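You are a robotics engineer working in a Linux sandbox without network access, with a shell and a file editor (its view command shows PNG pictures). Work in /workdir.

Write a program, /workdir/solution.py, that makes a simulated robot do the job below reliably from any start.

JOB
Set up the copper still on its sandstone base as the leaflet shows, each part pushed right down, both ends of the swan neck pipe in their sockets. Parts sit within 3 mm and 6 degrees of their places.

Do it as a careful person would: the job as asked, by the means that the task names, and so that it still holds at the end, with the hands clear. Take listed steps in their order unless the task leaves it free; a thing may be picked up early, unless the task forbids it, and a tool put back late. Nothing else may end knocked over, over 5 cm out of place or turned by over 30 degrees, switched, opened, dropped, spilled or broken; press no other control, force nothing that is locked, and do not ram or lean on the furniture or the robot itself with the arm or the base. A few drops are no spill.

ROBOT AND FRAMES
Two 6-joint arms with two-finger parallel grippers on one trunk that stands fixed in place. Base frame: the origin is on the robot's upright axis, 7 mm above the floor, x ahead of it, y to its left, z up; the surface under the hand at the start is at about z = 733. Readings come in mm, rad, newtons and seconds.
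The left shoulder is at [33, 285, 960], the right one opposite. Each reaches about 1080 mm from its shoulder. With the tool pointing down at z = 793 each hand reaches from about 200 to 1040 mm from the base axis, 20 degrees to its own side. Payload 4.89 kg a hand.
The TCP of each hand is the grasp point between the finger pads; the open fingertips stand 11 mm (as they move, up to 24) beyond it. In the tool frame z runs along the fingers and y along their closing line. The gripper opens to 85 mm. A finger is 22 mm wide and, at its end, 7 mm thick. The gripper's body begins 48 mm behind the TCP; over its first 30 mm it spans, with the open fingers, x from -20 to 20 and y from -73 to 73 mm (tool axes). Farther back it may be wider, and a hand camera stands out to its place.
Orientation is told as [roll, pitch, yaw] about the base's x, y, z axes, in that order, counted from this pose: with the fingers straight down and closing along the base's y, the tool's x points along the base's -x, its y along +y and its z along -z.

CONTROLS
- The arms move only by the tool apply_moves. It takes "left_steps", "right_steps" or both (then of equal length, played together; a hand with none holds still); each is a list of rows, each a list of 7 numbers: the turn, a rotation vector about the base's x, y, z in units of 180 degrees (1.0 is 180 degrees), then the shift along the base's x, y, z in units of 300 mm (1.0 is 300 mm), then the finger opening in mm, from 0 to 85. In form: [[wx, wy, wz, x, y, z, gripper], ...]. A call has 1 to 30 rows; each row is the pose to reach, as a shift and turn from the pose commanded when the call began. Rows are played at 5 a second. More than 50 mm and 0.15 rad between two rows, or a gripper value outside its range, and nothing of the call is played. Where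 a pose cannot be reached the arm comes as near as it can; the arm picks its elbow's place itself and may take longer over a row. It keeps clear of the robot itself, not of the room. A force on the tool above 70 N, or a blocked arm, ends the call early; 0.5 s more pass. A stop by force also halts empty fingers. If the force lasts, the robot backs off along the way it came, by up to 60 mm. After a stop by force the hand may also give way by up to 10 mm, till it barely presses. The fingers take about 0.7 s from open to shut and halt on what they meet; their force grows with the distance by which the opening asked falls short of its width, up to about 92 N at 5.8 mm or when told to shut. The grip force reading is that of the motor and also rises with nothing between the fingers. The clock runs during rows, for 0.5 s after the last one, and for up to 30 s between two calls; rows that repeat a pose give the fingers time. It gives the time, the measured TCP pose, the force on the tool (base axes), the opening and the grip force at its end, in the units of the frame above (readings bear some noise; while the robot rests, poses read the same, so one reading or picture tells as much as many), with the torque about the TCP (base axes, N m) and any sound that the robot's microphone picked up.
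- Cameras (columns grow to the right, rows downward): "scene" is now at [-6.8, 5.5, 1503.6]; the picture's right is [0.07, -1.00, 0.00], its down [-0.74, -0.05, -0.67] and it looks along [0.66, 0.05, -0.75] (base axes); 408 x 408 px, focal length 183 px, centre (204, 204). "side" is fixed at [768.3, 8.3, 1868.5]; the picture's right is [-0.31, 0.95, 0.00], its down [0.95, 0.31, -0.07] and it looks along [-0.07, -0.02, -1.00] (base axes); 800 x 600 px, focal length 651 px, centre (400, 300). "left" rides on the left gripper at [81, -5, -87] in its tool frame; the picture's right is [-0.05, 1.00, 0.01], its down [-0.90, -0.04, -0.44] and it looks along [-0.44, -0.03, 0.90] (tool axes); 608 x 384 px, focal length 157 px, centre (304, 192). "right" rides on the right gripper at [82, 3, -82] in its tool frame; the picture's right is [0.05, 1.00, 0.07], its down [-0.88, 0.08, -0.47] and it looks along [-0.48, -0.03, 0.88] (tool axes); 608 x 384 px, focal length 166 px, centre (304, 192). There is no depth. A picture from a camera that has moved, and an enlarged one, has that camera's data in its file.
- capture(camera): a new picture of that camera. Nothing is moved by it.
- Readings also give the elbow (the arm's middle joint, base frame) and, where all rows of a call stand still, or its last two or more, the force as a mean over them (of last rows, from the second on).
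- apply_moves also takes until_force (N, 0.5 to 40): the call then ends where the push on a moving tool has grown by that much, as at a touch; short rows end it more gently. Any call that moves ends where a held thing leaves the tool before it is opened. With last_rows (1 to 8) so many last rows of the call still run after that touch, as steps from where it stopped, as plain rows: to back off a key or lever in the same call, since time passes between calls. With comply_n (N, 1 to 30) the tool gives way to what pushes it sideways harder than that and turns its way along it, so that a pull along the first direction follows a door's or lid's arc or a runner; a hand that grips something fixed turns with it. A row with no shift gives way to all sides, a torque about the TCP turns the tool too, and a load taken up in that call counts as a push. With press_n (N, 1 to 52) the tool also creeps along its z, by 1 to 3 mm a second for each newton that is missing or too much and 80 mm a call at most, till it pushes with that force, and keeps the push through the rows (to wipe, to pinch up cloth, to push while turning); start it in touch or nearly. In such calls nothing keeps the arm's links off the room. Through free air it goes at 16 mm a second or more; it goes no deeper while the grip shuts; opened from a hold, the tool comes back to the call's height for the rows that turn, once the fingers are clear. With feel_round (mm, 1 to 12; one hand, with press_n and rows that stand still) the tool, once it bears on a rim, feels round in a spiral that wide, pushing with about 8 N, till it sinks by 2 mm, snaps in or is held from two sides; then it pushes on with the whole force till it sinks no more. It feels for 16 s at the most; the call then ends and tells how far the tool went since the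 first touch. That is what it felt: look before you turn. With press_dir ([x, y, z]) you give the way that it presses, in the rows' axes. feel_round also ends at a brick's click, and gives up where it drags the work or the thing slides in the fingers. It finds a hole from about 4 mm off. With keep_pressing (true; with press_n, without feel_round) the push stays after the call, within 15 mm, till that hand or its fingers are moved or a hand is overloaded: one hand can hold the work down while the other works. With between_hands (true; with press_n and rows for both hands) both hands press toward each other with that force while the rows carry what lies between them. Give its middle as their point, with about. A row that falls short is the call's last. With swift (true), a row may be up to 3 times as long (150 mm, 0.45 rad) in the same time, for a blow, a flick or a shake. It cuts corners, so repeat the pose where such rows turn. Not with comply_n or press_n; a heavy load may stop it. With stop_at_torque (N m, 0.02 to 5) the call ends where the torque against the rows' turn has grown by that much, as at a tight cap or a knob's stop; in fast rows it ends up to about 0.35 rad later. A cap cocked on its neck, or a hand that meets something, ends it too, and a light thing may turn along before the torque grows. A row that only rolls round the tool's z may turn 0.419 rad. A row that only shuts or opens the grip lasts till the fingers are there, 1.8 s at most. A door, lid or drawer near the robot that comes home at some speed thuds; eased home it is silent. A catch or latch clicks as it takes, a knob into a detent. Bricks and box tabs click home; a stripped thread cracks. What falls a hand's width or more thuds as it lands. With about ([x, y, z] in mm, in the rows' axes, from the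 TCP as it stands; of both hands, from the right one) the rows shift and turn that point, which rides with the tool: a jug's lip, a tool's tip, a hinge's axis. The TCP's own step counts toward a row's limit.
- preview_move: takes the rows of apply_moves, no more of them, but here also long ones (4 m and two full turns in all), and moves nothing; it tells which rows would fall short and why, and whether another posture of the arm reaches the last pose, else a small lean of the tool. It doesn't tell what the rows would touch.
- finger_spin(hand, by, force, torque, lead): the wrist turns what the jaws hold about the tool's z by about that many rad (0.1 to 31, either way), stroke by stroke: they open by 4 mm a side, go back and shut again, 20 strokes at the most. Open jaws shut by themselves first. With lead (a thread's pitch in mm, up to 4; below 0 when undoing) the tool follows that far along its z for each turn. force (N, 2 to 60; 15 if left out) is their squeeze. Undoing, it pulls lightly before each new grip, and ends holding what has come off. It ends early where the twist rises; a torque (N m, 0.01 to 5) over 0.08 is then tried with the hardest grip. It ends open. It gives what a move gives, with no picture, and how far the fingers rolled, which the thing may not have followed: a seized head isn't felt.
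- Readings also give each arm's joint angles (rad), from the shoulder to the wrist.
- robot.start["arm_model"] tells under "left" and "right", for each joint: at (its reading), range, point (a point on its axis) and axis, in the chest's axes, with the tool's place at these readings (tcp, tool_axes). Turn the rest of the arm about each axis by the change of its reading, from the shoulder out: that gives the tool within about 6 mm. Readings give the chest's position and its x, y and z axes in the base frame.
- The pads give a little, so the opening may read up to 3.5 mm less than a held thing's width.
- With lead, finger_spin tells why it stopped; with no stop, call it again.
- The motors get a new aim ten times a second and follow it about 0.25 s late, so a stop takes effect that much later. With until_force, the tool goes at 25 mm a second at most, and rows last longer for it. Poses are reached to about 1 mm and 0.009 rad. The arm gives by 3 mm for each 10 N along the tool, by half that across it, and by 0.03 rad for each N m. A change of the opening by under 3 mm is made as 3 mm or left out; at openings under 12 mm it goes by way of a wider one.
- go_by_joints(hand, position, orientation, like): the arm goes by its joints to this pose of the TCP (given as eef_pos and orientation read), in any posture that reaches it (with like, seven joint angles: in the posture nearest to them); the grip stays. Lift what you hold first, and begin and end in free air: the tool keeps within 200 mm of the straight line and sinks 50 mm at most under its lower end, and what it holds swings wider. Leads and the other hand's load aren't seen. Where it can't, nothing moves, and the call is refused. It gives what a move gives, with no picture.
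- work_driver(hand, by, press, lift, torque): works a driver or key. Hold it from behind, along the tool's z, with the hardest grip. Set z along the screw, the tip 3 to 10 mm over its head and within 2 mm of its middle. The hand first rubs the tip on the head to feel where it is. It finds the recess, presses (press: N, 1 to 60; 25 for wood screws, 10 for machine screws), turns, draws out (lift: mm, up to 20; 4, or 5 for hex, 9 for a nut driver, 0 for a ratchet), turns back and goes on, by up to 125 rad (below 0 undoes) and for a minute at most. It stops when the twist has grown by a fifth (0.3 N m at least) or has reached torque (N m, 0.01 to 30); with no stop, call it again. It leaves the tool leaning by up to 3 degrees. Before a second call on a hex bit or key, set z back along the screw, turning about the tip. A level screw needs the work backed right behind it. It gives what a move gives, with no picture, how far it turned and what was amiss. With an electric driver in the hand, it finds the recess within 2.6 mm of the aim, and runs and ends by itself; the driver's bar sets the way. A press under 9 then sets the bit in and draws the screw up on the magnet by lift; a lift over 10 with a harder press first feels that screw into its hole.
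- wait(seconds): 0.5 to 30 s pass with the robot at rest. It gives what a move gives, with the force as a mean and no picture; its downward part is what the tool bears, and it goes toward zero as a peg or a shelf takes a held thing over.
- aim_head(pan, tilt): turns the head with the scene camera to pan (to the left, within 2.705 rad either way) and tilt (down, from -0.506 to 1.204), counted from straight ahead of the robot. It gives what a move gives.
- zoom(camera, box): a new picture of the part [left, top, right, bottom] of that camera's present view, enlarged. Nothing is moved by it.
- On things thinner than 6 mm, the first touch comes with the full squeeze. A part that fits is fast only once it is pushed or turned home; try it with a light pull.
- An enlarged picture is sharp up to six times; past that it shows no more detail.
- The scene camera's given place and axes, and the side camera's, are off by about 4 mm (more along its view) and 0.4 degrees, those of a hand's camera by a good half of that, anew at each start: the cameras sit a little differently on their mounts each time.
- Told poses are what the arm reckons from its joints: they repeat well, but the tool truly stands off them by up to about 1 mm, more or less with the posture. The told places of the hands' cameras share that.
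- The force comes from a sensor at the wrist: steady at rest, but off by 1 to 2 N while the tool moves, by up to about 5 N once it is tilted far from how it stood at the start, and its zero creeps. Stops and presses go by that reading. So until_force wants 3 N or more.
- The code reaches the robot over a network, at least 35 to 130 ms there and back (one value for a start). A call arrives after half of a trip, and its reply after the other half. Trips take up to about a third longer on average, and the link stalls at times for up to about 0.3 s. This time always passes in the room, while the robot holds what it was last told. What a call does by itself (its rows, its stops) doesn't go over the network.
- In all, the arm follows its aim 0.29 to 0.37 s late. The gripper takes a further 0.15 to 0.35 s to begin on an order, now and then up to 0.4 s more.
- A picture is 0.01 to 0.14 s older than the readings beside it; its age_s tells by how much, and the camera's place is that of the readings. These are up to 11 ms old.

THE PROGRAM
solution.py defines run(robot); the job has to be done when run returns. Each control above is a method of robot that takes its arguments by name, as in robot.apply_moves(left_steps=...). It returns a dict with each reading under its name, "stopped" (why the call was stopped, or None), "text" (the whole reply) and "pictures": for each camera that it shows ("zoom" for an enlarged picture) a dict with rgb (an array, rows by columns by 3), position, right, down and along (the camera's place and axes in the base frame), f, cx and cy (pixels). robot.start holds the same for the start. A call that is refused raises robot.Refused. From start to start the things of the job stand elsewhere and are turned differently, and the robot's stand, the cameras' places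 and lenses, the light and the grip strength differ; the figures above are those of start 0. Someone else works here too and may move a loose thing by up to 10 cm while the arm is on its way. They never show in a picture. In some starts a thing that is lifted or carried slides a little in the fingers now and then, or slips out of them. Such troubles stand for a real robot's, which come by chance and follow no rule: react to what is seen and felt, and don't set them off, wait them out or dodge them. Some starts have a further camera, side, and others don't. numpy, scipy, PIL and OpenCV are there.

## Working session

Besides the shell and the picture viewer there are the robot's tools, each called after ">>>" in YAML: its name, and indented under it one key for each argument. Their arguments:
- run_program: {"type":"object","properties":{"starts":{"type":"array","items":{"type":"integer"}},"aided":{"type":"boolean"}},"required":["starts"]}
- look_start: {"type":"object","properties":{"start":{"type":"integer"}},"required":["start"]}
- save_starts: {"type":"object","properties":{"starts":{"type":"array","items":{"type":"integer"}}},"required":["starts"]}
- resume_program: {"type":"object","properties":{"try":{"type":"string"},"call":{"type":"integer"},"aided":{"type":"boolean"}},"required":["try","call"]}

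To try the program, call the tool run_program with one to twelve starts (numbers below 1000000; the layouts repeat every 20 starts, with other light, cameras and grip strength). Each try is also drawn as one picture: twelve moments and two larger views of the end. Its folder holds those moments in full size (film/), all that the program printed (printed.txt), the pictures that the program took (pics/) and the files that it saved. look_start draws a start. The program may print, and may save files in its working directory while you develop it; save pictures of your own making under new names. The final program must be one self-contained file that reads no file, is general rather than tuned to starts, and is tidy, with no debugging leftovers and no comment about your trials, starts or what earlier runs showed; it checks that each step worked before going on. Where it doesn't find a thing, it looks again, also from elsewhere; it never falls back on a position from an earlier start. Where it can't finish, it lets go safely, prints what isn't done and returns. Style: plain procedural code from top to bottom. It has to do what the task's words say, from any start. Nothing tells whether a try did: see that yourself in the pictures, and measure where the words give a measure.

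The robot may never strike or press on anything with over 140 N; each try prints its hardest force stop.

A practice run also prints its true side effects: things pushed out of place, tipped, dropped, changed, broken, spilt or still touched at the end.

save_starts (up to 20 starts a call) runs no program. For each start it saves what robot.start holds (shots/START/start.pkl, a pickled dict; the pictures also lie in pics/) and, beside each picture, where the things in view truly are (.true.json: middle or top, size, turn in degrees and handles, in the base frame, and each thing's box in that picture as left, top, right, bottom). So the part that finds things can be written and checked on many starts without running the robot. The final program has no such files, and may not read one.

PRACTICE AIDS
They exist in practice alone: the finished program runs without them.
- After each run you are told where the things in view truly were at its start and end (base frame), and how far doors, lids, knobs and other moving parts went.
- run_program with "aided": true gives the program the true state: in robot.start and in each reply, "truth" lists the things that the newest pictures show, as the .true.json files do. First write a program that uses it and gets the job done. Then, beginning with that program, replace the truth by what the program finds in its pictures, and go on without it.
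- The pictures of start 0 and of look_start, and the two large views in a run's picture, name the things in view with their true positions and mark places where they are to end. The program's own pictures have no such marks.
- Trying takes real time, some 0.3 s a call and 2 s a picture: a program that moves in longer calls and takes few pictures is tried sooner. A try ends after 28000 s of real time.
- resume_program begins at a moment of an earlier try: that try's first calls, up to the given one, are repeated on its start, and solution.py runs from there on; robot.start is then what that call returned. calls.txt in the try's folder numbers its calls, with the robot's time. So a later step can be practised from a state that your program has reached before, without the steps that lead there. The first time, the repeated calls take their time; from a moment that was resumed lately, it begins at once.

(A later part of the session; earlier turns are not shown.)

>>> run_program:
  starts: [141,144,150,151,152,153,154,155,156,157,158,159]

```text
start 141: the program ran to its end; ended at 414 s after 240 calls; force stops 0; side effects: none; picture: runs/020_start141/film.png
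truly, at the start (base frame, mm): sandstone still base middle [635.0, -2.0, 800.0], turned -76.0 degrees; brass spirit burner middle [554.0, -371.0, 763.0], turned -168.0 degrees; iron stove drum middle [561.0, 223.0, 771.0], turned -82.0 degrees; copper still pot middle [570.0, 414.0, 779.0], turned -95.0 degrees; brass herb column middle [780.0, 122.0, 763.0], turned -11.0 degrees; copper onion dome middle [843.0, -28.0, 772.0], turned 35.0 degrees; blue scent flask middle [479.0, 232.0, 773.0], turned -130.0 degrees; iron ring bracket middle [560.0, -249.0, 756.0], turned 87.0 degrees; copper cooler drum middle [510.0, -98.0, 785.0], turned -2.0 degrees; copper swan neck pipe middle [670.0, -301.0, 803.0], turned -103.0 degrees; pipe holder middle [670.0, -302.0, 781.0], turned -103.0 degrees
truly, at the end (base frame, mm): sandstone still base middle [635.0, -2.0, 800.0], turned -76.0 degrees; brass spirit burner middle [619.0, 62.0, 782.0], turned -118.0 degrees; iron stove drum middle [619.0, 62.0, 790.0], turned -95.0 degrees; copper still pot middle [619.0, 62.0, 844.0], turned -134.0 degrees; brass herb column middle [619.0, 62.0, 890.0], turned -15.0 degrees; copper onion dome middle [620.0, 62.0, 927.0], turned 51.0 degrees; blue scent flask middle [651.0, -71.0, 792.0], turned 148.0 degrees; iron ring bracket middle [667.0, -67.0, 838.0], turned -76.0 degrees; copper cooler drum middle [652.0, -71.0, 865.0], turned 7.0 degrees; copper swan neck pipe middle [635.0, -5.0, 940.0], turned -77.0 degrees
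256.1 bracket Trouble: stopped in row 5 (left hand): the held thing left the tool; the co
377.7 pipe Trouble: the pipe sits 2.7 mm off its place.
413.8 pipe The still is set up.
cpu 46

start 144: the program ran to its end; ended at 315 s after 195 calls; force stops 0; side effects: none; picture: runs/020_start144/film.png
truly, at the start (base frame, mm): sandstone still base middle [674.0, 2.0, 793.0], turned -5.0 degrees; brass spirit burner middle [858.0, 279.0, 756.0], turned -122.0 degrees; iron stove drum middle [631.0, 324.0, 764.0], turned 5.0 degrees; copper still pot middle [535.0, 289.0, 772.0], turned 57.0 degrees; brass herb column middle [760.0, 249.0, 756.0], turned -160.0 degrees; copper onion dome middle [716.0, -174.0, 765.0], turned -1.0 degrees; blue scent flask middle [524.0, -291.0, 766.0], turned 146.0 degrees; iron ring bracket middle [962.0, -128.0, 749.0], turned 50.0 degrees; copper cooler drum middle [639.0, -241.0, 779.0], turned 119.0 degrees; copper swan neck pipe middle [786.0, -217.0, 796.0], turned -99.0 degrees; pipe holder middle [786.0, -217.0, 774.0], turned -99.0 degrees
truly, at the end (base frame, mm): sandstone still base middle [674.0, 2.0, 793.0], turned -5.0 degrees; brass spirit burner middle [608.0, 7.0, 775.0], turned -143.0 degrees; iron stove drum middle [608.0, 8.0, 783.0], turned -32.0 degrees; copper still pot middle [609.0, 8.0, 837.0], turned 27.0 degrees; brass herb column middle [609.0, 9.0, 882.0], turned 175.0 degrees; copper onion dome middle [609.0, 9.0, 920.0], turned 12.0 degrees; blue scent flask middle [744.0, -5.0, 785.0], turned -153.0 degrees; iron ring bracket middle [746.0, 11.0, 831.0], turned -5.0 degrees; copper cooler drum middle [745.0, -4.0, 857.0], turned 139.0 degrees; copper swan neck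 pipe middle [677.0, 1.0, 932.0], turned -7.0 degrees
315.1 pipe The still is set up.
cpu 37

start 150: the program ran to its end; ended at 341 s after 198 calls; force stops 0; side effects: none; picture: runs/020_start150/film.png
truly, at the start (base frame, mm): sandstone still base middle [701.0, 122.0, 805.0], turned -69.0 degrees; brass spirit burner middle [751.0, 485.0, 768.0], turned -53.0 degrees; iron stove drum middle [619.0, -273.0, 776.0], turned -173.0 degrees; copper still pot middle [689.0, -158.0, 784.0], turned 119.0 degrees; brass herb column middle [526.0, -250.0, 768.0], turned 92.0 degrees; copper onion dome middle [743.0, 358.0, 777.0], turned 97.0 degrees; blue scent flask middle [484.0, 129.0, 778.0], turned 148.0 degrees; iron ring bracket middle [575.0, -3.0, 761.0], turned -87.0 degrees; copper cooler drum middle [429.0, 293.0, 790.0], turned 128.0 degrees; copper swan neck pipe middle [916.0, -82.0, 808.0], turned -70.0 degrees; leaflet middle [950.0, 262.0, 887.0], turned -81.0 degrees
truly, at the end (base frame, mm): sandstone still base middle [701.0, 122.0, 805.0], turned -69.0 degrees; brass spirit burner middle [677.0, 183.0, 787.0], turned -86.0 degrees; iron stove drum middle [677.0, 182.0, 795.0], turned -67.0 degrees; copper still pot middle [678.0, 182.0, 849.0], turned 138.0 degrees; brass herb column middle [678.0, 182.0, 893.0], turned 130.0 degrees; copper onion dome middle [678.0, 182.0, 931.0], turned 85.0 degrees; blue scent flask middle [727.0, 56.0, 796.0], turned 83.0 degrees; iron ring bracket middle [740.0, 62.0, 842.0], turned -69.0 degrees; copper cooler drum middle [725.0, 56.0, 869.0], turned 147.0 degrees; copper swan neck pipe middle [702.0, 119.0, 943.0], turned -69.0 degrees
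340.8 pipe The still is set up.
cpu 36

start 151: the program ran to its end; ended at 343 s after 200 calls; force stops 0; side effects: none; picture: runs/020_start151/film.png
truly, at the start (base frame, mm): sandstone still base middle [643.0, 31.0, 806.0], turned -79.0 degrees; brass spirit burner middle [469.0, 102.0, 764.0], turned -57.0 degrees; iron stove drum middle [684.0, -239.0, 773.0], turned 34.0 degrees; copper still pot middle [645.0, 400.0, 782.0], turned 88.0 degrees; brass herb column middle [786.0, -116.0, 764.0], turned 23.0 degrees; copper onion dome middle [765.0, 165.0, 774.0], turned 74.0 degrees; blue scent flask middle [393.0, -234.0, 775.0], turned 78.0 degrees; iron ring bracket middle [467.0, -49.0, 756.0], turned 161.0 degrees; copper cooler drum middle [599.0, 257.0, 789.0], turned 60.0 degrees; copper swan neck pipe middle [817.0, -268.0, 809.0], turned -88.0 degrees; leaflet middle [962.0, 147.0, 874.0], turned -88.0 degrees; pipe holder middle [817.0, -268.0, 784.0], turned -88.0 degrees
truly, at the end (base frame, mm): sandstone still base middle [643.0, 31.0, 806.0], turned -79.0 degrees; brass spirit burner middle [629.0, 103.0, 786.0], turned -59.0 degrees; iron stove drum middle [629.0, 103.0, 794.0], turned 63.0 degrees; copper still pot middle [629.0, 104.0, 855.0], turned 67.0 degrees; brass herb column middle [630.0, 103.0, 906.0], turned 36.0 degrees; copper onion dome middle [631.0, 103.0, 948.0], turned 72.0 degrees; blue scent flask middle [657.0, -47.0, 796.0], turned 38.0 degrees; iron ring bracket middle [674.0, -44.0, 848.0], turned -79.0 degrees; copper cooler drum middle [657.0, -46.0, 878.0], turned 76.0 degrees; copper swan neck pipe middle [644.0, 28.0, 962.0], turned -81.0 degrees
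342.8 pipe The still is set up.
cpu 36

start 152: the program ran to its end; ended at 461 s after 269 calls; force stops 0; side effects: none; picture: runs/020_start152/film.png
truly, at the start (base frame, mm): sandstone still base middle [793.0, -54.0, 800.0], turned -70.0 degrees; brass spirit burner middle [641.0, 162.0, 763.0], turned 129.0 degrees; iron stove drum middle [987.0, -107.0, 771.0], turned -11.0 degrees; copper still pot middle [792.0, 359.0, 779.0], turned -146.0 degrees; brass herb column middle [608.0, -240.0, 763.0], turned -43.0 degrees; copper onion dome middle [876.0, 310.0, 772.0], turned 74.0 degrees; blue scent flask middle [823.0, 197.0, 773.0], turned 124.0 degrees; iron ring bracket middle [769.0, -256.0, 756.0], turned -71.0 degrees; copper cooler drum middle [711.0, -333.0, 785.0], turned -116.0 degrees; copper swan neck pipe middle [922.0, -321.0, 803.0], turned -115.0 degrees; pipe holder middle [922.0, -321.0, 781.0], turned -115.0 degrees
truly, at the end (base frame, mm): sandstone still base middle [789.0, -51.0, 800.0], turned -70.0 degrees; brass spirit burner middle [766.0, 10.0, 782.0], turned 152.0 degrees; iron stove drum middle [767.0, 10.0, 790.0], turned -4.0 degrees; copper still pot middle [767.0, 11.0, 844.0], turned 127.0 degrees; brass herb column middle [768.0, 10.0, 889.0], turned -28.0 degrees; copper onion dome middle [769.0, 11.0, 926.0], turned 51.0 degrees; blue scent flask middle [814.0, -117.0, 791.0], turned 75.0 degrees; iron ring bracket middle [827.0, -112.0, 838.0], turned -70.0 degrees; copper cooler drum middle [813.0, -118.0, 864.0], turned -45.0 degrees; copper swan neck pipe middle [789.0, -54.0, 939.0], turned -72.0 degrees
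71.1 burner Trouble: stopped in row 3 (left hand): the held thing left the tool; the co
292.3 bracket Trouble: the bracket doesn't sit right.
383.3 pipe Trouble: the pipe stops 4 mm short of its seat.
405.7 pipe Trouble: the pipe stops 4 mm short of its seat.
426.3 pipe Trouble: the pipe sits 3.2 mm off its place.
460.7 pipe The still is set up.
cpu 51

start 153: the program ran to its end; ended at 356 s after 196 calls; force stops 0; side effects: none; picture: runs/020_start153/film.png
truly, at the start (base frame, mm): sandstone still base middle [605.0, -15.0, 801.0], turned -175.0 degrees; brass spirit burner middle [699.0, 273.0, 761.0], turned 71.0 degrees; iron stove drum middle [843.0, 75.0, 769.0], turned 71.0 degrees; copper still pot middle [621.0, 458.0, 778.0], turned 11.0 degrees; brass herb column middle [731.0, -243.0, 761.0], turned -156.0 degrees; copper onion dome middle [640.0, -358.0, 770.0], turned -45.0 degrees; blue scent flask middle [654.0, -198.0, 771.0], turned 113.0 degrees; iron ring bracket middle [482.0, -173.0, 752.0], turned -103.0 degrees; copper cooler drum middle [789.0, 235.0, 785.0], turned 0.0 degrees; copper swan neck pipe middle [849.0, -158.0, 804.0], turned -100.0 degrees
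truly, at the end (base frame, mm): sandstone still base middle [605.0, -15.0, 801.0], turned -175.0 degrees; brass spirit burner middle [676.0, -9.0, 781.0], turned 40.0 degrees; iron stove drum middle [677.0, -8.0, 789.0], turned 57.0 degrees; copper still pot middle [676.0, -9.0, 849.0], turned -28.0 degrees; brass herb column middle [676.0, -8.0, 898.0], turned -125.0 degrees; copper onion dome middle [675.0, -7.0, 939.0], turned 4.0 degrees; blue scent flask middle [528.0, -22.0, 791.0], turned 11.0 degrees; iron ring bracket middle [530.0, -37.0, 842.0], turned -175.0 degrees; copper cooler drum middle [528.0, -21.0, 871.0], turned -11.0 degrees; copper swan neck pipe middle [601.0, -14.0, 952.0], turned -176.0 degrees
356.0 pipe The still is set up.
cpu 38

start 154: the program ran to its end; ended at 342 s after 194 calls; force stops 0; side effects: none; picture: runs/020_start154/film.png
truly, at the start (base frame, mm): sandstone still base middle [745.0, 204.0, 793.0], turned -159.0 degrees; brass spirit burner middle [664.0, -275.0, 757.0], turned 82.0 degrees; iron stove drum middle [772.0, 62.0, 764.0], turned 80.0 degrees; copper still pot middle [857.0, 418.0, 773.0], turned 28.0 degrees; brass herb column middle [556.0, 364.0, 757.0], turned -62.0 degrees; copper onion dome middle [910.0, -77.0, 765.0], turned -158.0 degrees; blue scent flask middle [686.0, 544.0, 766.0], turned 28.0 degrees; iron ring bracket middle [577.0, -14.0, 749.0], turned -29.0 degrees; copper cooler drum middle [966.0, -19.0, 779.0], turned 123.0 degrees; copper swan neck pipe middle [767.0, -122.0, 796.0], turned -60.0 degrees; pipe holder middle [767.0, -122.0, 774.0], turned -60.0 degrees
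truly, at the end (base frame, mm): sandstone still base middle [745.0, 204.0, 793.0], turned -159.0 degrees; brass spirit burner middle [807.0, 226.0, 776.0], turned 113.0 degrees; iron stove drum middle [806.0, 226.0, 783.0], turned 85.0 degrees; copper still pot middle [806.0, 226.0, 837.0], turned 15.0 degrees; brass herb column middle [806.0, 225.0, 882.0], turned -74.0 degrees; copper onion dome middle [807.0, 226.0, 919.0], turned -121.0 degrees; blue scent flask middle [680.0, 178.0, 785.0], turned 63.0 degrees; iron ring bracket middle [685.0, 165.0, 831.0], turned -159.0 degrees; copper cooler drum middle [680.0, 179.0, 857.0], turned 143.0 degrees; copper swan neck pipe middle [744.0, 203.0, 932.0], turned -160.0 degrees
341.6 pipe The still is set up.
cpu 34

start 155: the program ran to its end; ended at 361 s after 208 calls; force stops 0; side effects: none; picture: runs/020_start155/film.png
truly, at the start (base frame, mm): sandstone still base middle [563.0, -12.0, 810.0], turned -118.0 degrees; brass spirit burner middle [590.0, -374.0, 768.0], turned 49.0 degrees; iron stove drum middle [865.0, -210.0, 777.0], turned -96.0 degrees; copper still pot middle [689.0, 412.0, 786.0], turned 179.0 degrees; brass herb column middle [612.0, -268.0, 768.0], turned -65.0 degrees; copper onion dome middle [758.0, -19.0, 778.0], turned -114.0 degrees; blue scent flask middle [776.0, 199.0, 779.0], turned -138.0 degrees; iron ring bracket middle [415.0, -209.0, 760.0], turned 71.0 degrees; copper cooler drum middle [518.0, 255.0, 793.0], turned 164.0 degrees; copper swan neck pipe middle [745.0, -187.0, 813.0], turned -104.0 degrees; pipe holder middle [745.0, -187.0, 788.0], turned -104.0 degrees
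truly, at the end (base frame, mm): sandstone still base middle [563.0, -12.0, 810.0], turned -118.0 degrees; brass spirit burner middle [597.0, 52.0, 790.0], turned 94.0 degrees; iron stove drum middle [597.0, 53.0, 798.0], turned -66.0 degrees; copper still pot middle [597.0, 52.0, 859.0], turned 154.0 degrees; brass herb column middle [597.0, 51.0, 910.0], turned -39.0 degrees; copper onion dome middle [598.0, 52.0, 952.0], turned -111.0 degrees; blue scent flask middle [526.0, -82.0, 800.0], turned -125.0 degrees; iron ring bracket middle [541.0, -91.0, 852.0], turned -118.0 degrees; copper cooler drum middle [525.0, -83.0, 882.0], turned 126.0 degrees; copper swan neck pipe middle [560.0, -15.0, 966.0], turned -120.0 degrees
126.8 pot Trouble: the pot is not between the fingers.
361.2 pipe The still is set up.
cpu 43

start 156: the program ran to its end; ended at 361 s after 223 calls; force stops 0; side effects: none; picture: runs/020_start156/film.png
truly, at the start (base frame, mm): sandstone still base middle [527.0, 56.0, 805.0], turned -126.0 degrees; brass spirit burner middle [627.0, 413.0, 765.0], turned -162.0 degrees; iron stove drum middle [749.0, 85.0, 773.0], turned -44.0 degrees; copper still pot middle [446.0, 481.0, 782.0], turned 122.0 degrees; brass herb column middle [346.0, 152.0, 765.0], turned -68.0 degrees; copper onion dome middle [477.0, -151.0, 774.0], turned -136.0 degrees; blue scent flask middle [636.0, -121.0, 775.0], turned 132.0 degrees; iron ring bracket middle [343.0, -187.0, 757.0], turned -85.0 degrees; copper cooler drum middle [661.0, -277.0, 789.0], turned 144.0 degrees; copper swan neck pipe middle [748.0, -104.0, 808.0], turned -119.0 degrees; pipe holder middle [748.0, -104.0, 784.0], turned -119.0 degrees; leaflet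 middle [925.0, 288.0, 878.0], turned -95.0 degrees
truly, at the end (base frame, mm): sandstone still base middle [527.0, 56.0, 805.0], turned -126.0 degrees; brass spirit burner middle [569.0, 115.0, 785.0], turned -177.0 degrees; iron stove drum middle [569.0, 114.0, 793.0], turned -48.0 degrees; copper still pot middle [569.0, 114.0, 853.0], turned 70.0 degrees; brass herb column middle [570.0, 113.0, 902.0], turned -64.0 degrees; copper onion dome middle [570.0, 113.0, 943.0], turned -113.0 degrees; blue scent flask middle [481.0, -6.0, 796.0], turned 69.0 degrees; iron ring bracket middle [495.0, -15.0, 846.0], turned -126.0 degrees; copper cooler drum middle [481.0, -5.0, 875.0], turned 172.0 degrees; copper swan neck pipe middle [525.0, 54.0, 957.0], turned -128.0 degrees
60.9 burner Trouble: the burner is not between the fingers.
251.2 bracket Trouble: stopped in row 4 (right hand): the held thing left the tool; the c
360.5 pipe The still is set up.
cpu 41

start 157: the program ran to its end; ended at 331 s after 197 calls; force stops 0; side effects: none; picture: runs/020_start157/film.png
truly, at the start (base frame, mm): sandstone still base middle [678.0, 110.0, 794.0], turned -117.0 degrees; brass spirit burner middle [479.0, 232.0, 753.0], turned 169.0 degrees; iron stove drum middle [683.0, 487.0, 762.0], turned -98.0 degrees; copper still pot middle [632.0, 356.0, 771.0], turned 37.0 degrees; brass herb column middle [551.0, -194.0, 753.0], turned -69.0 degrees; copper onion dome middle [461.0, 390.0, 763.0], turned -17.0 degrees; blue scent flask middle [474.0, 28.0, 764.0], turned 17.0 degrees; iron ring bracket middle [709.0, -209.0, 745.0], turned -33.0 degrees; copper cooler drum middle [410.0, -81.0, 778.0], turned -11.0 degrees; copper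 swan neck pipe middle [869.0, -125.0, 797.0], turned -58.0 degrees; pipe holder middle [869.0, -125.0, 773.0], turned -58.0 degrees
truly, at the end (base frame, mm): sandstone still base middle [678.0, 110.0, 794.0], turned -117.0 degrees; brass spirit burner middle [710.0, 175.0, 774.0], turned 173.0 degrees; iron stove drum middle [710.0, 176.0, 783.0], turned -124.0 degrees; copper still pot middle [711.0, 176.0, 844.0], turned 19.0 degrees; brass herb column middle [711.0, 175.0, 894.0], turned -32.0 degrees; copper onion dome middle [712.0, 175.0, 936.0], turned -41.0 degrees; blue scent flask middle [642.0, 40.0, 785.0], turned 47.0 degrees; iron ring bracket middle [658.0, 32.0, 837.0], turned -117.0 degrees; copper cooler drum middle [642.0, 40.0, 866.0], turned -6.0 degrees; copper swan neck pipe middle [676.0, 108.0, 950.0], turned -118.0 degrees
330.5 pipe The still is set up.
cpu 35

start 158: the program ran to its end; ended at 330 s after 192 calls; force stops 0; side effects: none; picture: runs/020_start158/film.png
truly, at the start (base frame, mm): sandstone still base middle [614.0, 33.0, 803.0], turned -101.0 degrees; brass spirit burner middle [547.0, 244.0, 764.0], turned 163.0 degrees; iron stove drum middle [484.0, 47.0, 772.0], turned 10.0 degrees; copper still pot middle [538.0, 373.0, 781.0], turned -152.0 degrees; brass herb column middle [697.0, 261.0, 764.0], turned 26.0 degrees; copper onion dome middle [478.0, -254.0, 773.0], turned 91.0 degrees; blue scent flask middle [686.0, -385.0, 774.0], turned -101.0 degrees; iron ring bracket middle [750.0, -292.0, 756.0], turned 168.0 degrees; copper cooler drum middle [422.0, -44.0, 787.0], turned 71.0 degrees; copper swan neck pipe middle [846.0, -201.0, 806.0], turned -63.0 degrees; pipe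 holder middle [846.0, -201.0, 782.0], turned -63.0 degrees
truly, at the end (base frame, mm): sandstone still base middle [614.0, 32.0, 803.0], turned -101.0 degrees; brass spirit burner middle [626.0, 100.0, 784.0], turned 153.0 degrees; iron stove drum middle [627.0, 101.0, 792.0], turned 8.0 degrees; copper still pot middle [628.0, 100.0, 849.0], turned -176.0 degrees; brass herb column middle [628.0, 100.0, 897.0], turned 17.0 degrees; copper onion dome middle [628.0, 99.0, 937.0], turned 123.0 degrees; blue scent flask middle [600.0, -42.0, 794.0], turned -146.0 degrees; iron ring bracket middle [615.0, -44.0, 843.0], turned -101.0 degrees; copper cooler drum middle [599.0, -41.0, 870.0], turned 61.0 degrees; copper swan neck pipe middle [613.0, 29.0, 950.0], turned -102.0 degrees
330.4 pipe The still is set up.
cpu 35

start 159: the program ran to its end; ended at 368 s after 220 calls; force stops 0; side effects: none; picture: runs/020_start159/film.png
truly, at the start (base frame, mm): sandstone still base middle [668.0, -19.0, 806.0], turned -175.0 degrees; brass spirit burner middle [584.0, -320.0, 765.0], turned 159.0 degrees; iron stove drum middle [743.0, 299.0, 774.0], turned -105.0 degrees; copper still pot middle [819.0, 193.0, 783.0], turned 86.0 degrees; brass herb column middle [580.0, -247.0, 765.0], turned 78.0 degrees; copper onion dome middle [731.0, -189.0, 775.0], turned -55.0 degrees; blue scent flask middle [483.0, 133.0, 776.0], turned -126.0 degrees; iron ring bracket middle [496.0, -226.0, 757.0], turned -159.0 degrees; copper cooler drum middle [633.0, 208.0, 790.0], turned 135.0 degrees; copper swan neck pipe middle [863.0, -300.0, 809.0], turned -82.0 degrees; pipe holder middle [863.0, -300.0, 785.0], turned -83.0 degrees
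truly, at the end (base frame, mm): sandstone still base middle [672.0, -15.0, 806.0], turned -176.0 degrees; brass spirit burner middle [743.0, -10.0, 786.0], turned -180.0 degrees; iron stove drum middle [743.0, -9.0, 794.0], turned -132.0 degrees; copper still pot middle [743.0, -10.0, 854.0], turned 52.0 degrees; brass herb column middle [743.0, -10.0, 904.0], turned 124.0 degrees; copper onion dome middle [743.0, -11.0, 945.0], turned -19.0 degrees; blue scent flask middle [594.0, -20.0, 796.0], turned -150.0 degrees; iron ring bracket middle [596.0, -37.0, 847.0], turned -176.0 degrees; copper cooler drum middle [594.0, -20.0, 876.0], turned 110.0 degrees; copper swan neck pipe middle [669.0, -15.0, 959.0], turned -177.0 degrees
139.8 column Trouble: the column is not between the fingers.
274.8 bracket Trouble: the bracket doesn't sit right.
368.3 pipe The still is set up.
cpu 40
```

```bash
cd /workdir && ls && wc -l src/*.py && cat build.sh && ls runs | tail -20
```

```text
ba.py
build.sh
cmp.py
col.pkl
col.py
col2.py
dev.py
ends.py
ends.txt
ev.py
ev2.py
ev3.py
ev4.py
ex1.py
ex2.py
ex3.py
ex4.py
ex5.py
ex6.py
ex7.py
ex8.py
exb.sh
hook.py
lg.py
lib0.py
m_base.py
m_parts.py
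m_pipe.py
models_dev.py
mont.py
pics
rect.py
runs
shots
solution.py
src
src_v2
start0
sub.py
t1.py
t10.py
t11.py
t12.py
t13.py
t14.py
t2.py
t3.py
t4.py
t5.py
t6.py
t7.py
t8.py
t9.py
tr.py
truths.py
   76 src/a_head.py
   66 src/b_mesh.py
   72 src/c_shapes.py
  110 src/d_fit.py
  153 src/e_find.py
  115 src/f_room.py
   80 src/g_move.py
  284 src/h_look.py
  474 src/i_job.py
 1430 total
#!/bin/bash
cd /workdir; cat src/*.py > solution.py; [ "$1" = final ] || cat hook.py >> solution.py; python3 -c "exec(open('solution.py').read())"
016_start147
016_start148
016_start149
016_start150
016_start151
017_start141
018_start122
019_start147
020_start141
020_start144
020_start150
020_start151
020_start152
020_start153
020_start154
020_start155
020_start156
020_start157
020_start158
020_start159
```

```bash
cd /workdir && cat src/a_head.py src/g_move.py src/h_look.py
```

```text
"""Sets up the copper still in the order of its leaflet.

Every thing has a small mesh (mm, at scale 1). Its outline is searched for in the pictures and then
fitted to their edges. Poses are 4 x 4 matrices in the base frame.
"""
import cv2
import numpy as np
from scipy.spatial import cKDTree
from scipy.spatial.transform import Rotation


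# ---------------------------------------------------------------- poses

def make_pose(place, yaw=0.0):
    pose = np.eye(4)
    pose[:3, :3] = turn([0, 0, yaw])
    pose[:3, 3] = place
    return pose


def turn(vector):
    return Rotation.from_rotvec(vector).as_matrix()


def turn_between(a, b):
    return Rotation.from_matrix(b[:3, :3] @ a[:3, :3].T).as_rotvec()


def apply(pose, points):
    return np.asarray(points, float) @ pose[:3, :3].T + pose[:3, 3]


def yaw_of(pose):
    """Heading of a thing or of a tool that points down; both have their y to the left at zero."""
    return np.arctan2(-pose[0, 1], pose[1, 1])


def tilt_of(pose):
    return np.arccos(np.clip(pose[2, 2], -1, 1))


def wrap(angle):
    return (angle + np.pi) % (2 * np.pi) - np.pi


def unit(vectors):
    return vectors / (np.linalg.norm(vectors, axis=-1, keepdims=True) + 1e-12)


def nudge(pose, shift=(0, 0, 0), about=(0, 0, 0)):
    """The pose shifted along and turned about its own axes."""
    change = make_pose(shift)
    change[:3, :3] = turn(about)
    return pose @ change


def raised(pose, height):
    return make_pose([0, 0, height]) @ pose


def at_height(pose, height):
    return raised(pose, height - pose[2, 3])


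def distance(a, b):
    return np.linalg.norm(a[:3, 3] - b[:3, 3])


def alike(a, b):
    return distance(a, b) < 15 and np.linalg.norm(turn_between(a, b)) < 0.3


def tool_pose(place, yaw):
    """The tool pointing straight down."""
    return make_pose(place, yaw) @ np.diag([-1.0, 1.0, -1.0, 1.0])



# ---------------------------------------------------------------- moving

def note(job, reply):
    """Takes over the readings of a reply."""
    for name, hand in job["hands"].items():
        about = Rotation.from_euler("xyz", reply[name + "_orientation"]).as_rotvec()
        hand["tool"] = nudge(np.eye(4), reply[name + "_eef_pos"], about) @ tool_pose([0, 0, 0], 0)
        hand["width"], hand["force"] = reply[name + "_width"], reply[name + "_force"]


def play(job, hand, poses, **options):
    """Plays poses as rows, counted from the hand's aim (the pose last commanded). Tells why it stopped, if it did."""
    for first in range(0, len(poses), 22):
        start, batch = hand["aim"], poses[first:first + 22]
        rows = [[*turn_between(start, pose) / np.pi, *(pose - start)[:3, 3] / 300, hand["opening"]] for pose in batch]
        reply = job["robot"].apply_moves(**{hand["name"] + "_steps": np.array(rows).tolist()}, **options)
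        note(job, reply)
        hand["aim"] = batch[-1]
        if reply["stopped"]:
            return reply["stopped"]
    return None


def go(job, hand, poses):
    """Moves through free air and checks that the hand got there."""
    stopped = play(job, hand, poses)
    error = np.linalg.inv(hand["aim"]) @ hand["tool"]
    off = np.linalg.norm(error[:3, 3])
    share = 1.0 if stopped or off > 2 else 0.4
    hand["aim"] = nudge(hand["aim"], share * error[:3, 3], share * turn_between(np.eye(4), error))
    if stopped or off > 10:
        raise RuntimeError(stopped or f"the {hand['name']} hand fell short")


def travel(job, hand, goal):
    go(job, hand, route(job, hand, goal))


def ease(job, hand, goal, step=12):
    go(job, hand, line(hand["aim"], goal, step))


def come_down(job, hand, goal):
    """Goes to a pose in a tight place, from straight above."""
    way = route(job, hand, goal)
    go(job, hand, way + line(way[-1], goal, 22))


def lower(job, hand, height, force, step):
    """Goes straight down until the TCP is at height or meets that force. Tells whether it met it."""
    stopped = play(job, hand, line(hand["aim"], at_height(hand["aim"], height), step), until_force=force)
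    if stopped:
        hand["aim"] = at_height(hand["aim"], hand["tool"][2, 3])
    return bool(stopped)


def feel_in(job, hand):
    """Has a part that bears on a rim feel round for its way in."""
    play(job, hand, [hand["aim"]] * 2, press_n=10, press_dir=[0, 0, -1], feel_round=5)
    hand["aim"] = hand["tool"]


def set_fingers(job, hand, opening):
    hand["opening"] = opening
    play(job, hand, [hand["aim"]] * 3)


def park(job, hand):
    """Takes a hand out of the other's way and out of the head's view."""
    goal = tool_pose([440, 560 * hand["side"], 1120], 0)
    if distance(hand["aim"], goal) > 10:
        travel(job, hand, goal)


def make_way(job, hand):
    for other in job["hands"].values():
        if other is not hand:
            park(job, other)


# ---------------------------------------------------------------- looking

def finger_faces(opening):
    """What the gripper hides from a camera, in the tool frame."""
    tip, pad = finger_reach(opening), opening / 2
    finger = [(pad + 7, 11.5, 7.3, tip - 40, tip + 0.5), (pad + 18, 15, 15, -45, tip - 35),
              (pad + 22, 20, 22, -80, -36)]
    fingers = [box(0, side * y, *size) for y, *size in finger for side in (1, -1)]
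    return np.concatenate([box(0, 0, 20, 40, -80, -53), *fingers])


def enlarged(job, name, camera, points, margin):
    """An enlarged view of these points and margin mm around them."""
    size = np.array(camera["rgb"].shape[1::-1])
    around = points[::7, None] + margin * np.r_[camera["pose"][:3, :2].T, -camera["pose"][:3, :2].T]
    pixels = np.clip(project(camera, around), 0, size)
    low, high = pixels.min((0, 1)), pixels.max((0, 1))
    half = size / 2 * max(((high - low) / size).max(), 0.17)
    middle = np.clip((low + high) / 2, half, size - half)
    frame = np.r_[middle - half, middle + half].round().astype(int).tolist()
    return make_view(job["robot"].zoom(camera=name, box=frame)["pictures"]["zoom"])


def look(job, hand, points, margin):
    """A close view of these points by a hand's camera."""
    camera = dict(hand["lens"], pose=hand["tool"] @ hand["mount"])
    view = enlarged(job, hand["name"], camera, points, margin)
    return dict(view, pose=camera["pose"], tool=hand["tool"], cover=apply(hand["tool"], finger_faces(hand["width"])))


def align_head(job, view, name, span, freedom):
    """Corrects the pose of the head's camera, and of its view, to agree with the hands on where a thing is."""
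    pose, scale = job["things"][name]
    view["pose"] = job["head"]["pose"]
    score, seen, _ = search(covered(job, view, name), SHAPES[name], [pose], scale, span, span / 15, freedom)
    if score > LIKELY:
        view["pose"] = job["head"]["pose"] = pose @ np.linalg.inv(seen) @ view["pose"]


def head_close_up(job, hand, points):
    """A close view, by the head's camera, of these points near a hand."""
    balls = [lathe([(0, z - r), (r, z - r / 2), (r, z + r / 2), (0, z + r)], x, y, 8)
             for x, y, z, r in robot_balls(hand, hand["tool"], hand["width"]) if r > 25]
    view = enlarged(job, "scene", job["head"], points, 60)
    view["cover"] = np.concatenate([apply(hand["tool"], finger_faces(hand["width"])), *balls])
    for name in ("cooler", "dome"):
        if name in job["things"]:
            align_head(job, view, name, 8, SHIFTED)
    return dict(view, pose=job["head"]["pose"])


def paired(job, hand, view, pose):
    """A hand's view of the pipe, which shows it edge on, and the head's, each with the other as its partner."""
    other = covered(job, head_close_up(job, hand, apply(pose, SHAPES["pipe"]["spots"] * job["scale"])), "pipe")
    if bare_share(other, SHAPES["pipe"], pose, job["scale"]) < 0.2:
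        return [view]
    view, other = dict(view, play=0.05), dict(other, play=0.15)
    return [dict(view, partners=[other]), dict(other, partners=[view])]


def head_picture(job):
    """A sharp picture of the whole table, joined from six enlarged ones."""
    make_way(job, None)
    centre = job["head"]["centre"] + 0.5
    side = 2 * int(min(0.265 * job["head"]["f"], centre[0] / 3))
    left, top = int(centre[0] - 1.5 * side), int(centre[1] - side)
    tiles = [[job["robot"].zoom(camera="scene", box=[x, y, x + side, y + side])["pictures"]["zoom"]
              for x in range(left, left + 3 * side, side)] for y in (top, top + side)]
    return dict(tiles[0][0], rgb=np.vstack([np.hstack([tile["rgb"] for tile in row]) for row in tiles]))


def viewpoint(job, hand, target, height, spin=0.0, lean=0.0, aside=0.0):
    """A clear tool pose within reach from which the camera looks down on target, or None."""
    x, y, _ = target - shoulder_of(hand)
    room = obstacles(job, hand["holds"])
    for more in (0, 0.15, 0.3, 0.45, -0.2):
        upright = nudge(make_pose(target, np.arctan2(y, x)), about=[0, -lean - more, 0])
        tool = nudge(upright @ tool_pose([0, 0, height], spin), [-45, aside, 0])
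        tool[2, 3] = clear_height(job, room, hand, tool)
        if strain(hand, tool) < 1.5:
            return tool
    return None


def covered(job, view, *shown):
    """The view with all other known things counted among what hides those shown."""
    faces = [apply(pose, SHAPES[name]["faces"] * scale) for name, (pose, scale) in job["things"].items()
             if name not in (*shown, "leaflet") and in_picture(view, project(view, spots_of(job, name))).any()]
    return dict(view, cover=np.concatenate([view["cover"], *faces]))


def riders_of(job, name):
    """The things that go along when this one is moved."""
    return {"base": job["seated"], "holder": ["pipe"] * job["pipe in holder"]}.get(name, [])


def put(job, name, pose):
    """Notes where a thing now is, and with it those that ride on it."""
    things, scale = job["things"], job["scale"]
    for rider in riders_of(job, name):
        if name == "holder":
            things[rider] = (raised(pose, 14 * scale), scale)
        else:
            things[rider] = (pose @ np.linalg.inv(things[name][0]) @ things[rider][0], things[rider][1])
    things[name] = (pose, things[name][1] if name in things else scale)


def is_round(name):
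    return name in PARTS and PARTS[name]["yaw"] is None


def middle_of(job, name):
    pose, scale = job["things"][name]
    return apply(pose, extent(SHAPES[name])[0] * scale)


def over_table(job, name, pose):
    """How high over the table the lowest point of a thing is at this pose."""
    return apply(pose, SHAPES[name]["faces"] * job["scale"])[..., 2].min() - job["table"]


def standing_poses(job, name, place):
    yaws = np.radians([0] if is_round(name) else range(0, 360, 6))
    return [make_pose([*place[:2], job["table"]], yaw) for yaw in yaws]


def lying_poses(job, name, place, tilt):
    """A part on the table at this tilt (degrees), in steps all the way round."""
    about = np.radians([tilt, 0, 0] if name == "pipe" else [0, tilt, 0])
    pose = nudge(nudge(np.eye(4), about=about), -extent(SHAPES[name])[0] * job["scale"])
    pose = raised(pose, -over_table(job, name, pose))
    return [make_pose([*place[:2], 0], yaw) @ pose for yaw in np.radians(range(0, 360, 15 if is_round(name) else 6))]


def settled(job, view, name, pose):
    """A fallen part's pose, moved along the line of sight onto the table or the base, if it is about that high."""
    ray = pose[:3, 3] - view["pose"][:3, 3]
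    x, y, _ = apply(np.linalg.inv(job["things"]["base"][0]) @ pose, extent(SHAPES[name])[0]) / job["scale"]
    high = over_table(job, name, pose) - (20 * job["scale"] if abs(x) < 135 and abs(y) < 75 else 0)
    if high < 0.04 * np.linalg.norm(ray):
        pose = make_pose(-high * ray / ray[2]) @ pose
    if is_round(name):
        pose = nudge(pose, about=[0, 0, np.arctan2(pose[2, 1], pose[2, 0])])
    return pose


def with_riders(job, view, name, found):
    """A finding judged anew, with the things that ride on the one found counted among what hides it there."""
    if found[1] is None or not riders_of(job, name):
        return found
    trial = dict(job, things=dict(job["things"]))
    put(trial, name, found[1])
    return track(covered(trial, view, name), SHAPES[name], found[1], job["scale"], STANDING, 2)


def refind(job, view, name, span):
    """Looks for a thing where it was and then within span of that. Notes its pose and tells whether it was found."""
    shape, scale, group = SHAPES[name], job["scale"], (name, *riders_of(job, name))
    bare, freedom = covered(job, view, *group), ANY_POSE if name in job["fallen"] else STANDING
    found, place = best_of([]), [700, 0]
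    if name in job["things"]:
        pose, place = job["things"][name][0], middle_of(job, name)
        found = track(covered(job, view, name), shape, pose, scale, freedom, 2)
        if found[0] < SURE:
            found = best_of([found, with_riders(job, view, name, search(bare, shape, [pose], scale, 24, 2, freedom))])
    if span and found[0] < SURE:
        poses = standing_poses(job, name, place)
        if name in job["fallen"]:
            poses += [pose for tilt in PARTS[name]["tilts"] for pose in lying_poses(job, name, place, tilt)]
        taken = [middle_of(job, other) for other in job["things"] if other not in group] + job["empty"]
        moved = with_riders(job, view, name, find(bare, shape, poses, scale, span, freedom, 8, taken))
        found = moved if moved[0] > max(found[0], LIKELY) else found
    if found[0] < (DIM if span else LIKELY):
        return False
    put(job, name, settled(job, view, name, found[1]) if name in job["fallen"] else found[1])
    return True


def find_leaflet(job, picture):
    """Finds the leaflet by its rim, with the print painted over."""
    paper = (likeness(make_view(picture)["hsv"], "paper") > 0.5).astype(np.uint8)
    rgb = picture["rgb"].copy()
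    for contour in cv2.findContours(paper, cv2.RETR_EXTERNAL, cv2.CHAIN_APPROX_SIMPLE)[0]:
        cv2.fillConvexPoly(rgb, cv2.convexHull(contour), (255, 250, 235))
    view, poses = make_view(dict(picture, rgb=rgb)), standing_poses(job, "leaflet", [700, 0])[10:21]
    score, pose, scale = best_of(find(view, SHAPES["leaflet"], poses, size, 750, ANY_SIZE, 3) for size in SIZES)
    if score > 0.4:
        job["things"]["leaflet"] = (pose, scale)


def views_from_above(job):
    """Yields views of the table, piece by piece, from the hands' cameras."""
    for hand in job["hands"].values():
        make_way(job, hand)
        for x, y in ((480, 340), (480, 90), (820, 90), (820, 340)):
            target = np.array([x, y * hand["side"], job["table"]])
            tool = viewpoint(job, hand, target, 400)
            if tool is not None and not hand["holds"]:
                travel(job, hand, tool)
                yield look(job, hand, target[None], 280)


def find_base(job, view):
    poses = standing_poses(job, "base", [700, 0])
    score, pose, scale = best_of(find(view, SHAPES["base"], poses, size, 750, ANY_SIZE, 3) for size in SIZES)
    if score > LIKELY:
        job["things"]["base"], job["scale"] = (pose, scale), scale
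    return score > LIKELY


def adjust(job, hand, views, height_known):
    """Adjusts the base's pose and size and the camera's mount until the views agree. Gives the poorest match."""
    (pose, scale), shape, mount = job["things"]["base"], SHAPES["base"], hand["mount"]
    height, size = (0.1, 0.0005) if height_known else (20, 0.1)
    stiffness = 1 / np.r_[20, 20, height, 1e-6, 1e-6, 0.3, size, [2] * 3, [0.003] * 3, [0.2] * 3 * len(views)] ** 2
    gone = np.zeros(len(stiffness))
    for reach in np.geomspace(8, 0.5, 14):
        matrix, pull = np.diag(stiffness), -stiffness * gone
        for number, view in enumerate(views):
            own = slice(13 + 3 * number, 16 + 3 * number)
            view["pose"] = make_pose(gone[own]) @ view["tool"] @ mount
            points, gradient, offsets, weights = edge_equations(view, shape, pose, scale, reach, 400)
            rows = np.zeros((len(points), len(gone)))
            rows[:, :7] = motion_rows(pose, points, gradient)
            rows[:, 7:13] = -motion_rows(view["pose"], points, gradient)[:, :6]
            rows[:, own] = -gradient
            matrix += rows.T @ (rows * weights[:, None])
            pull += rows.T @ (weights * offsets)
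        step = np.linalg.solve(matrix, pull)
        gone += step
        pose, scale = nudge(pose, step[:3], step[3:6]), scale * (1 + step[6])
        mount = nudge(mount, step[7:10], step[10:13])
    return min(match(view, shape, pose, scale) for view in views), pose, scale, mount


def calibrate(job, hand, height_known):
    """Looks at the base from four sides to learn its size, the table's height and how the camera sits on the hand."""
    make_way(job, hand)
    for _ in range(3):
        views = []
        for stance in ((1.4, 0, 60), (0, 0.55, -90), (0, 0.55, 90), (-1.4, 0, -60)):
            tool = viewpoint(job, hand, apply(job["things"]["base"][0], [0, 0, 20]), 165, *stance)
            if tool is not None:
                travel(job, hand, tool)
                views.append(look(job, hand, spots_of(job, "base"), 25))
                if not refind(job, views[-1], "base", 0):
                    refind(job, look(job, hand, spots_of(job, "base"), 130), "base", 150)
        if len(views) >= 3:
            score, pose, scale, mount = adjust(job, hand, views, height_known)
            if score > LIKELY:
                job["things"]["base"], job["scale"], job["table"], hand["mount"] = (pose, scale), scale, pose[2, 3], mount
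                return
    raise RuntimeError(f"the {hand['name']} camera's views of the base don't agree")


def survey(job, view, names):
    """Finds the named things anywhere on the table: in this view, and those that it doesn't show from above."""
    missing = [name for name in names if not refind(job, view, name, 750)]
    for view in views_from_above(job) if missing else []:
        missing = [name for name in missing if not refind(job, view, name, 750)]
        if not missing:
            break
    return missing


def head_view(job, picture):
    view = make_view(picture)
    align_head(job, view, "base", 30, HEAD_ASKEW)
    return view


def learn_scene(job):
    """Finds the base, calibrates both hands on it, and finds the rest."""
    picture = head_picture(job)
    find_leaflet(job, picture)
    if not find_base(job, make_view(picture)) and not any(find_base(job, view) for view in views_from_above(job)):
        raise RuntimeError("the base is nowhere to be seen")
    for number, hand in enumerate(job["hands"].values()):
        calibrate(job, hand, number > 0)
    find_leaflet(job, picture)
    names = ["holder", "pot", "cooler", "dome", "column", "burner", "stove", "bracket", "flask"]
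    survey(job, head_view(job, picture), names)
```

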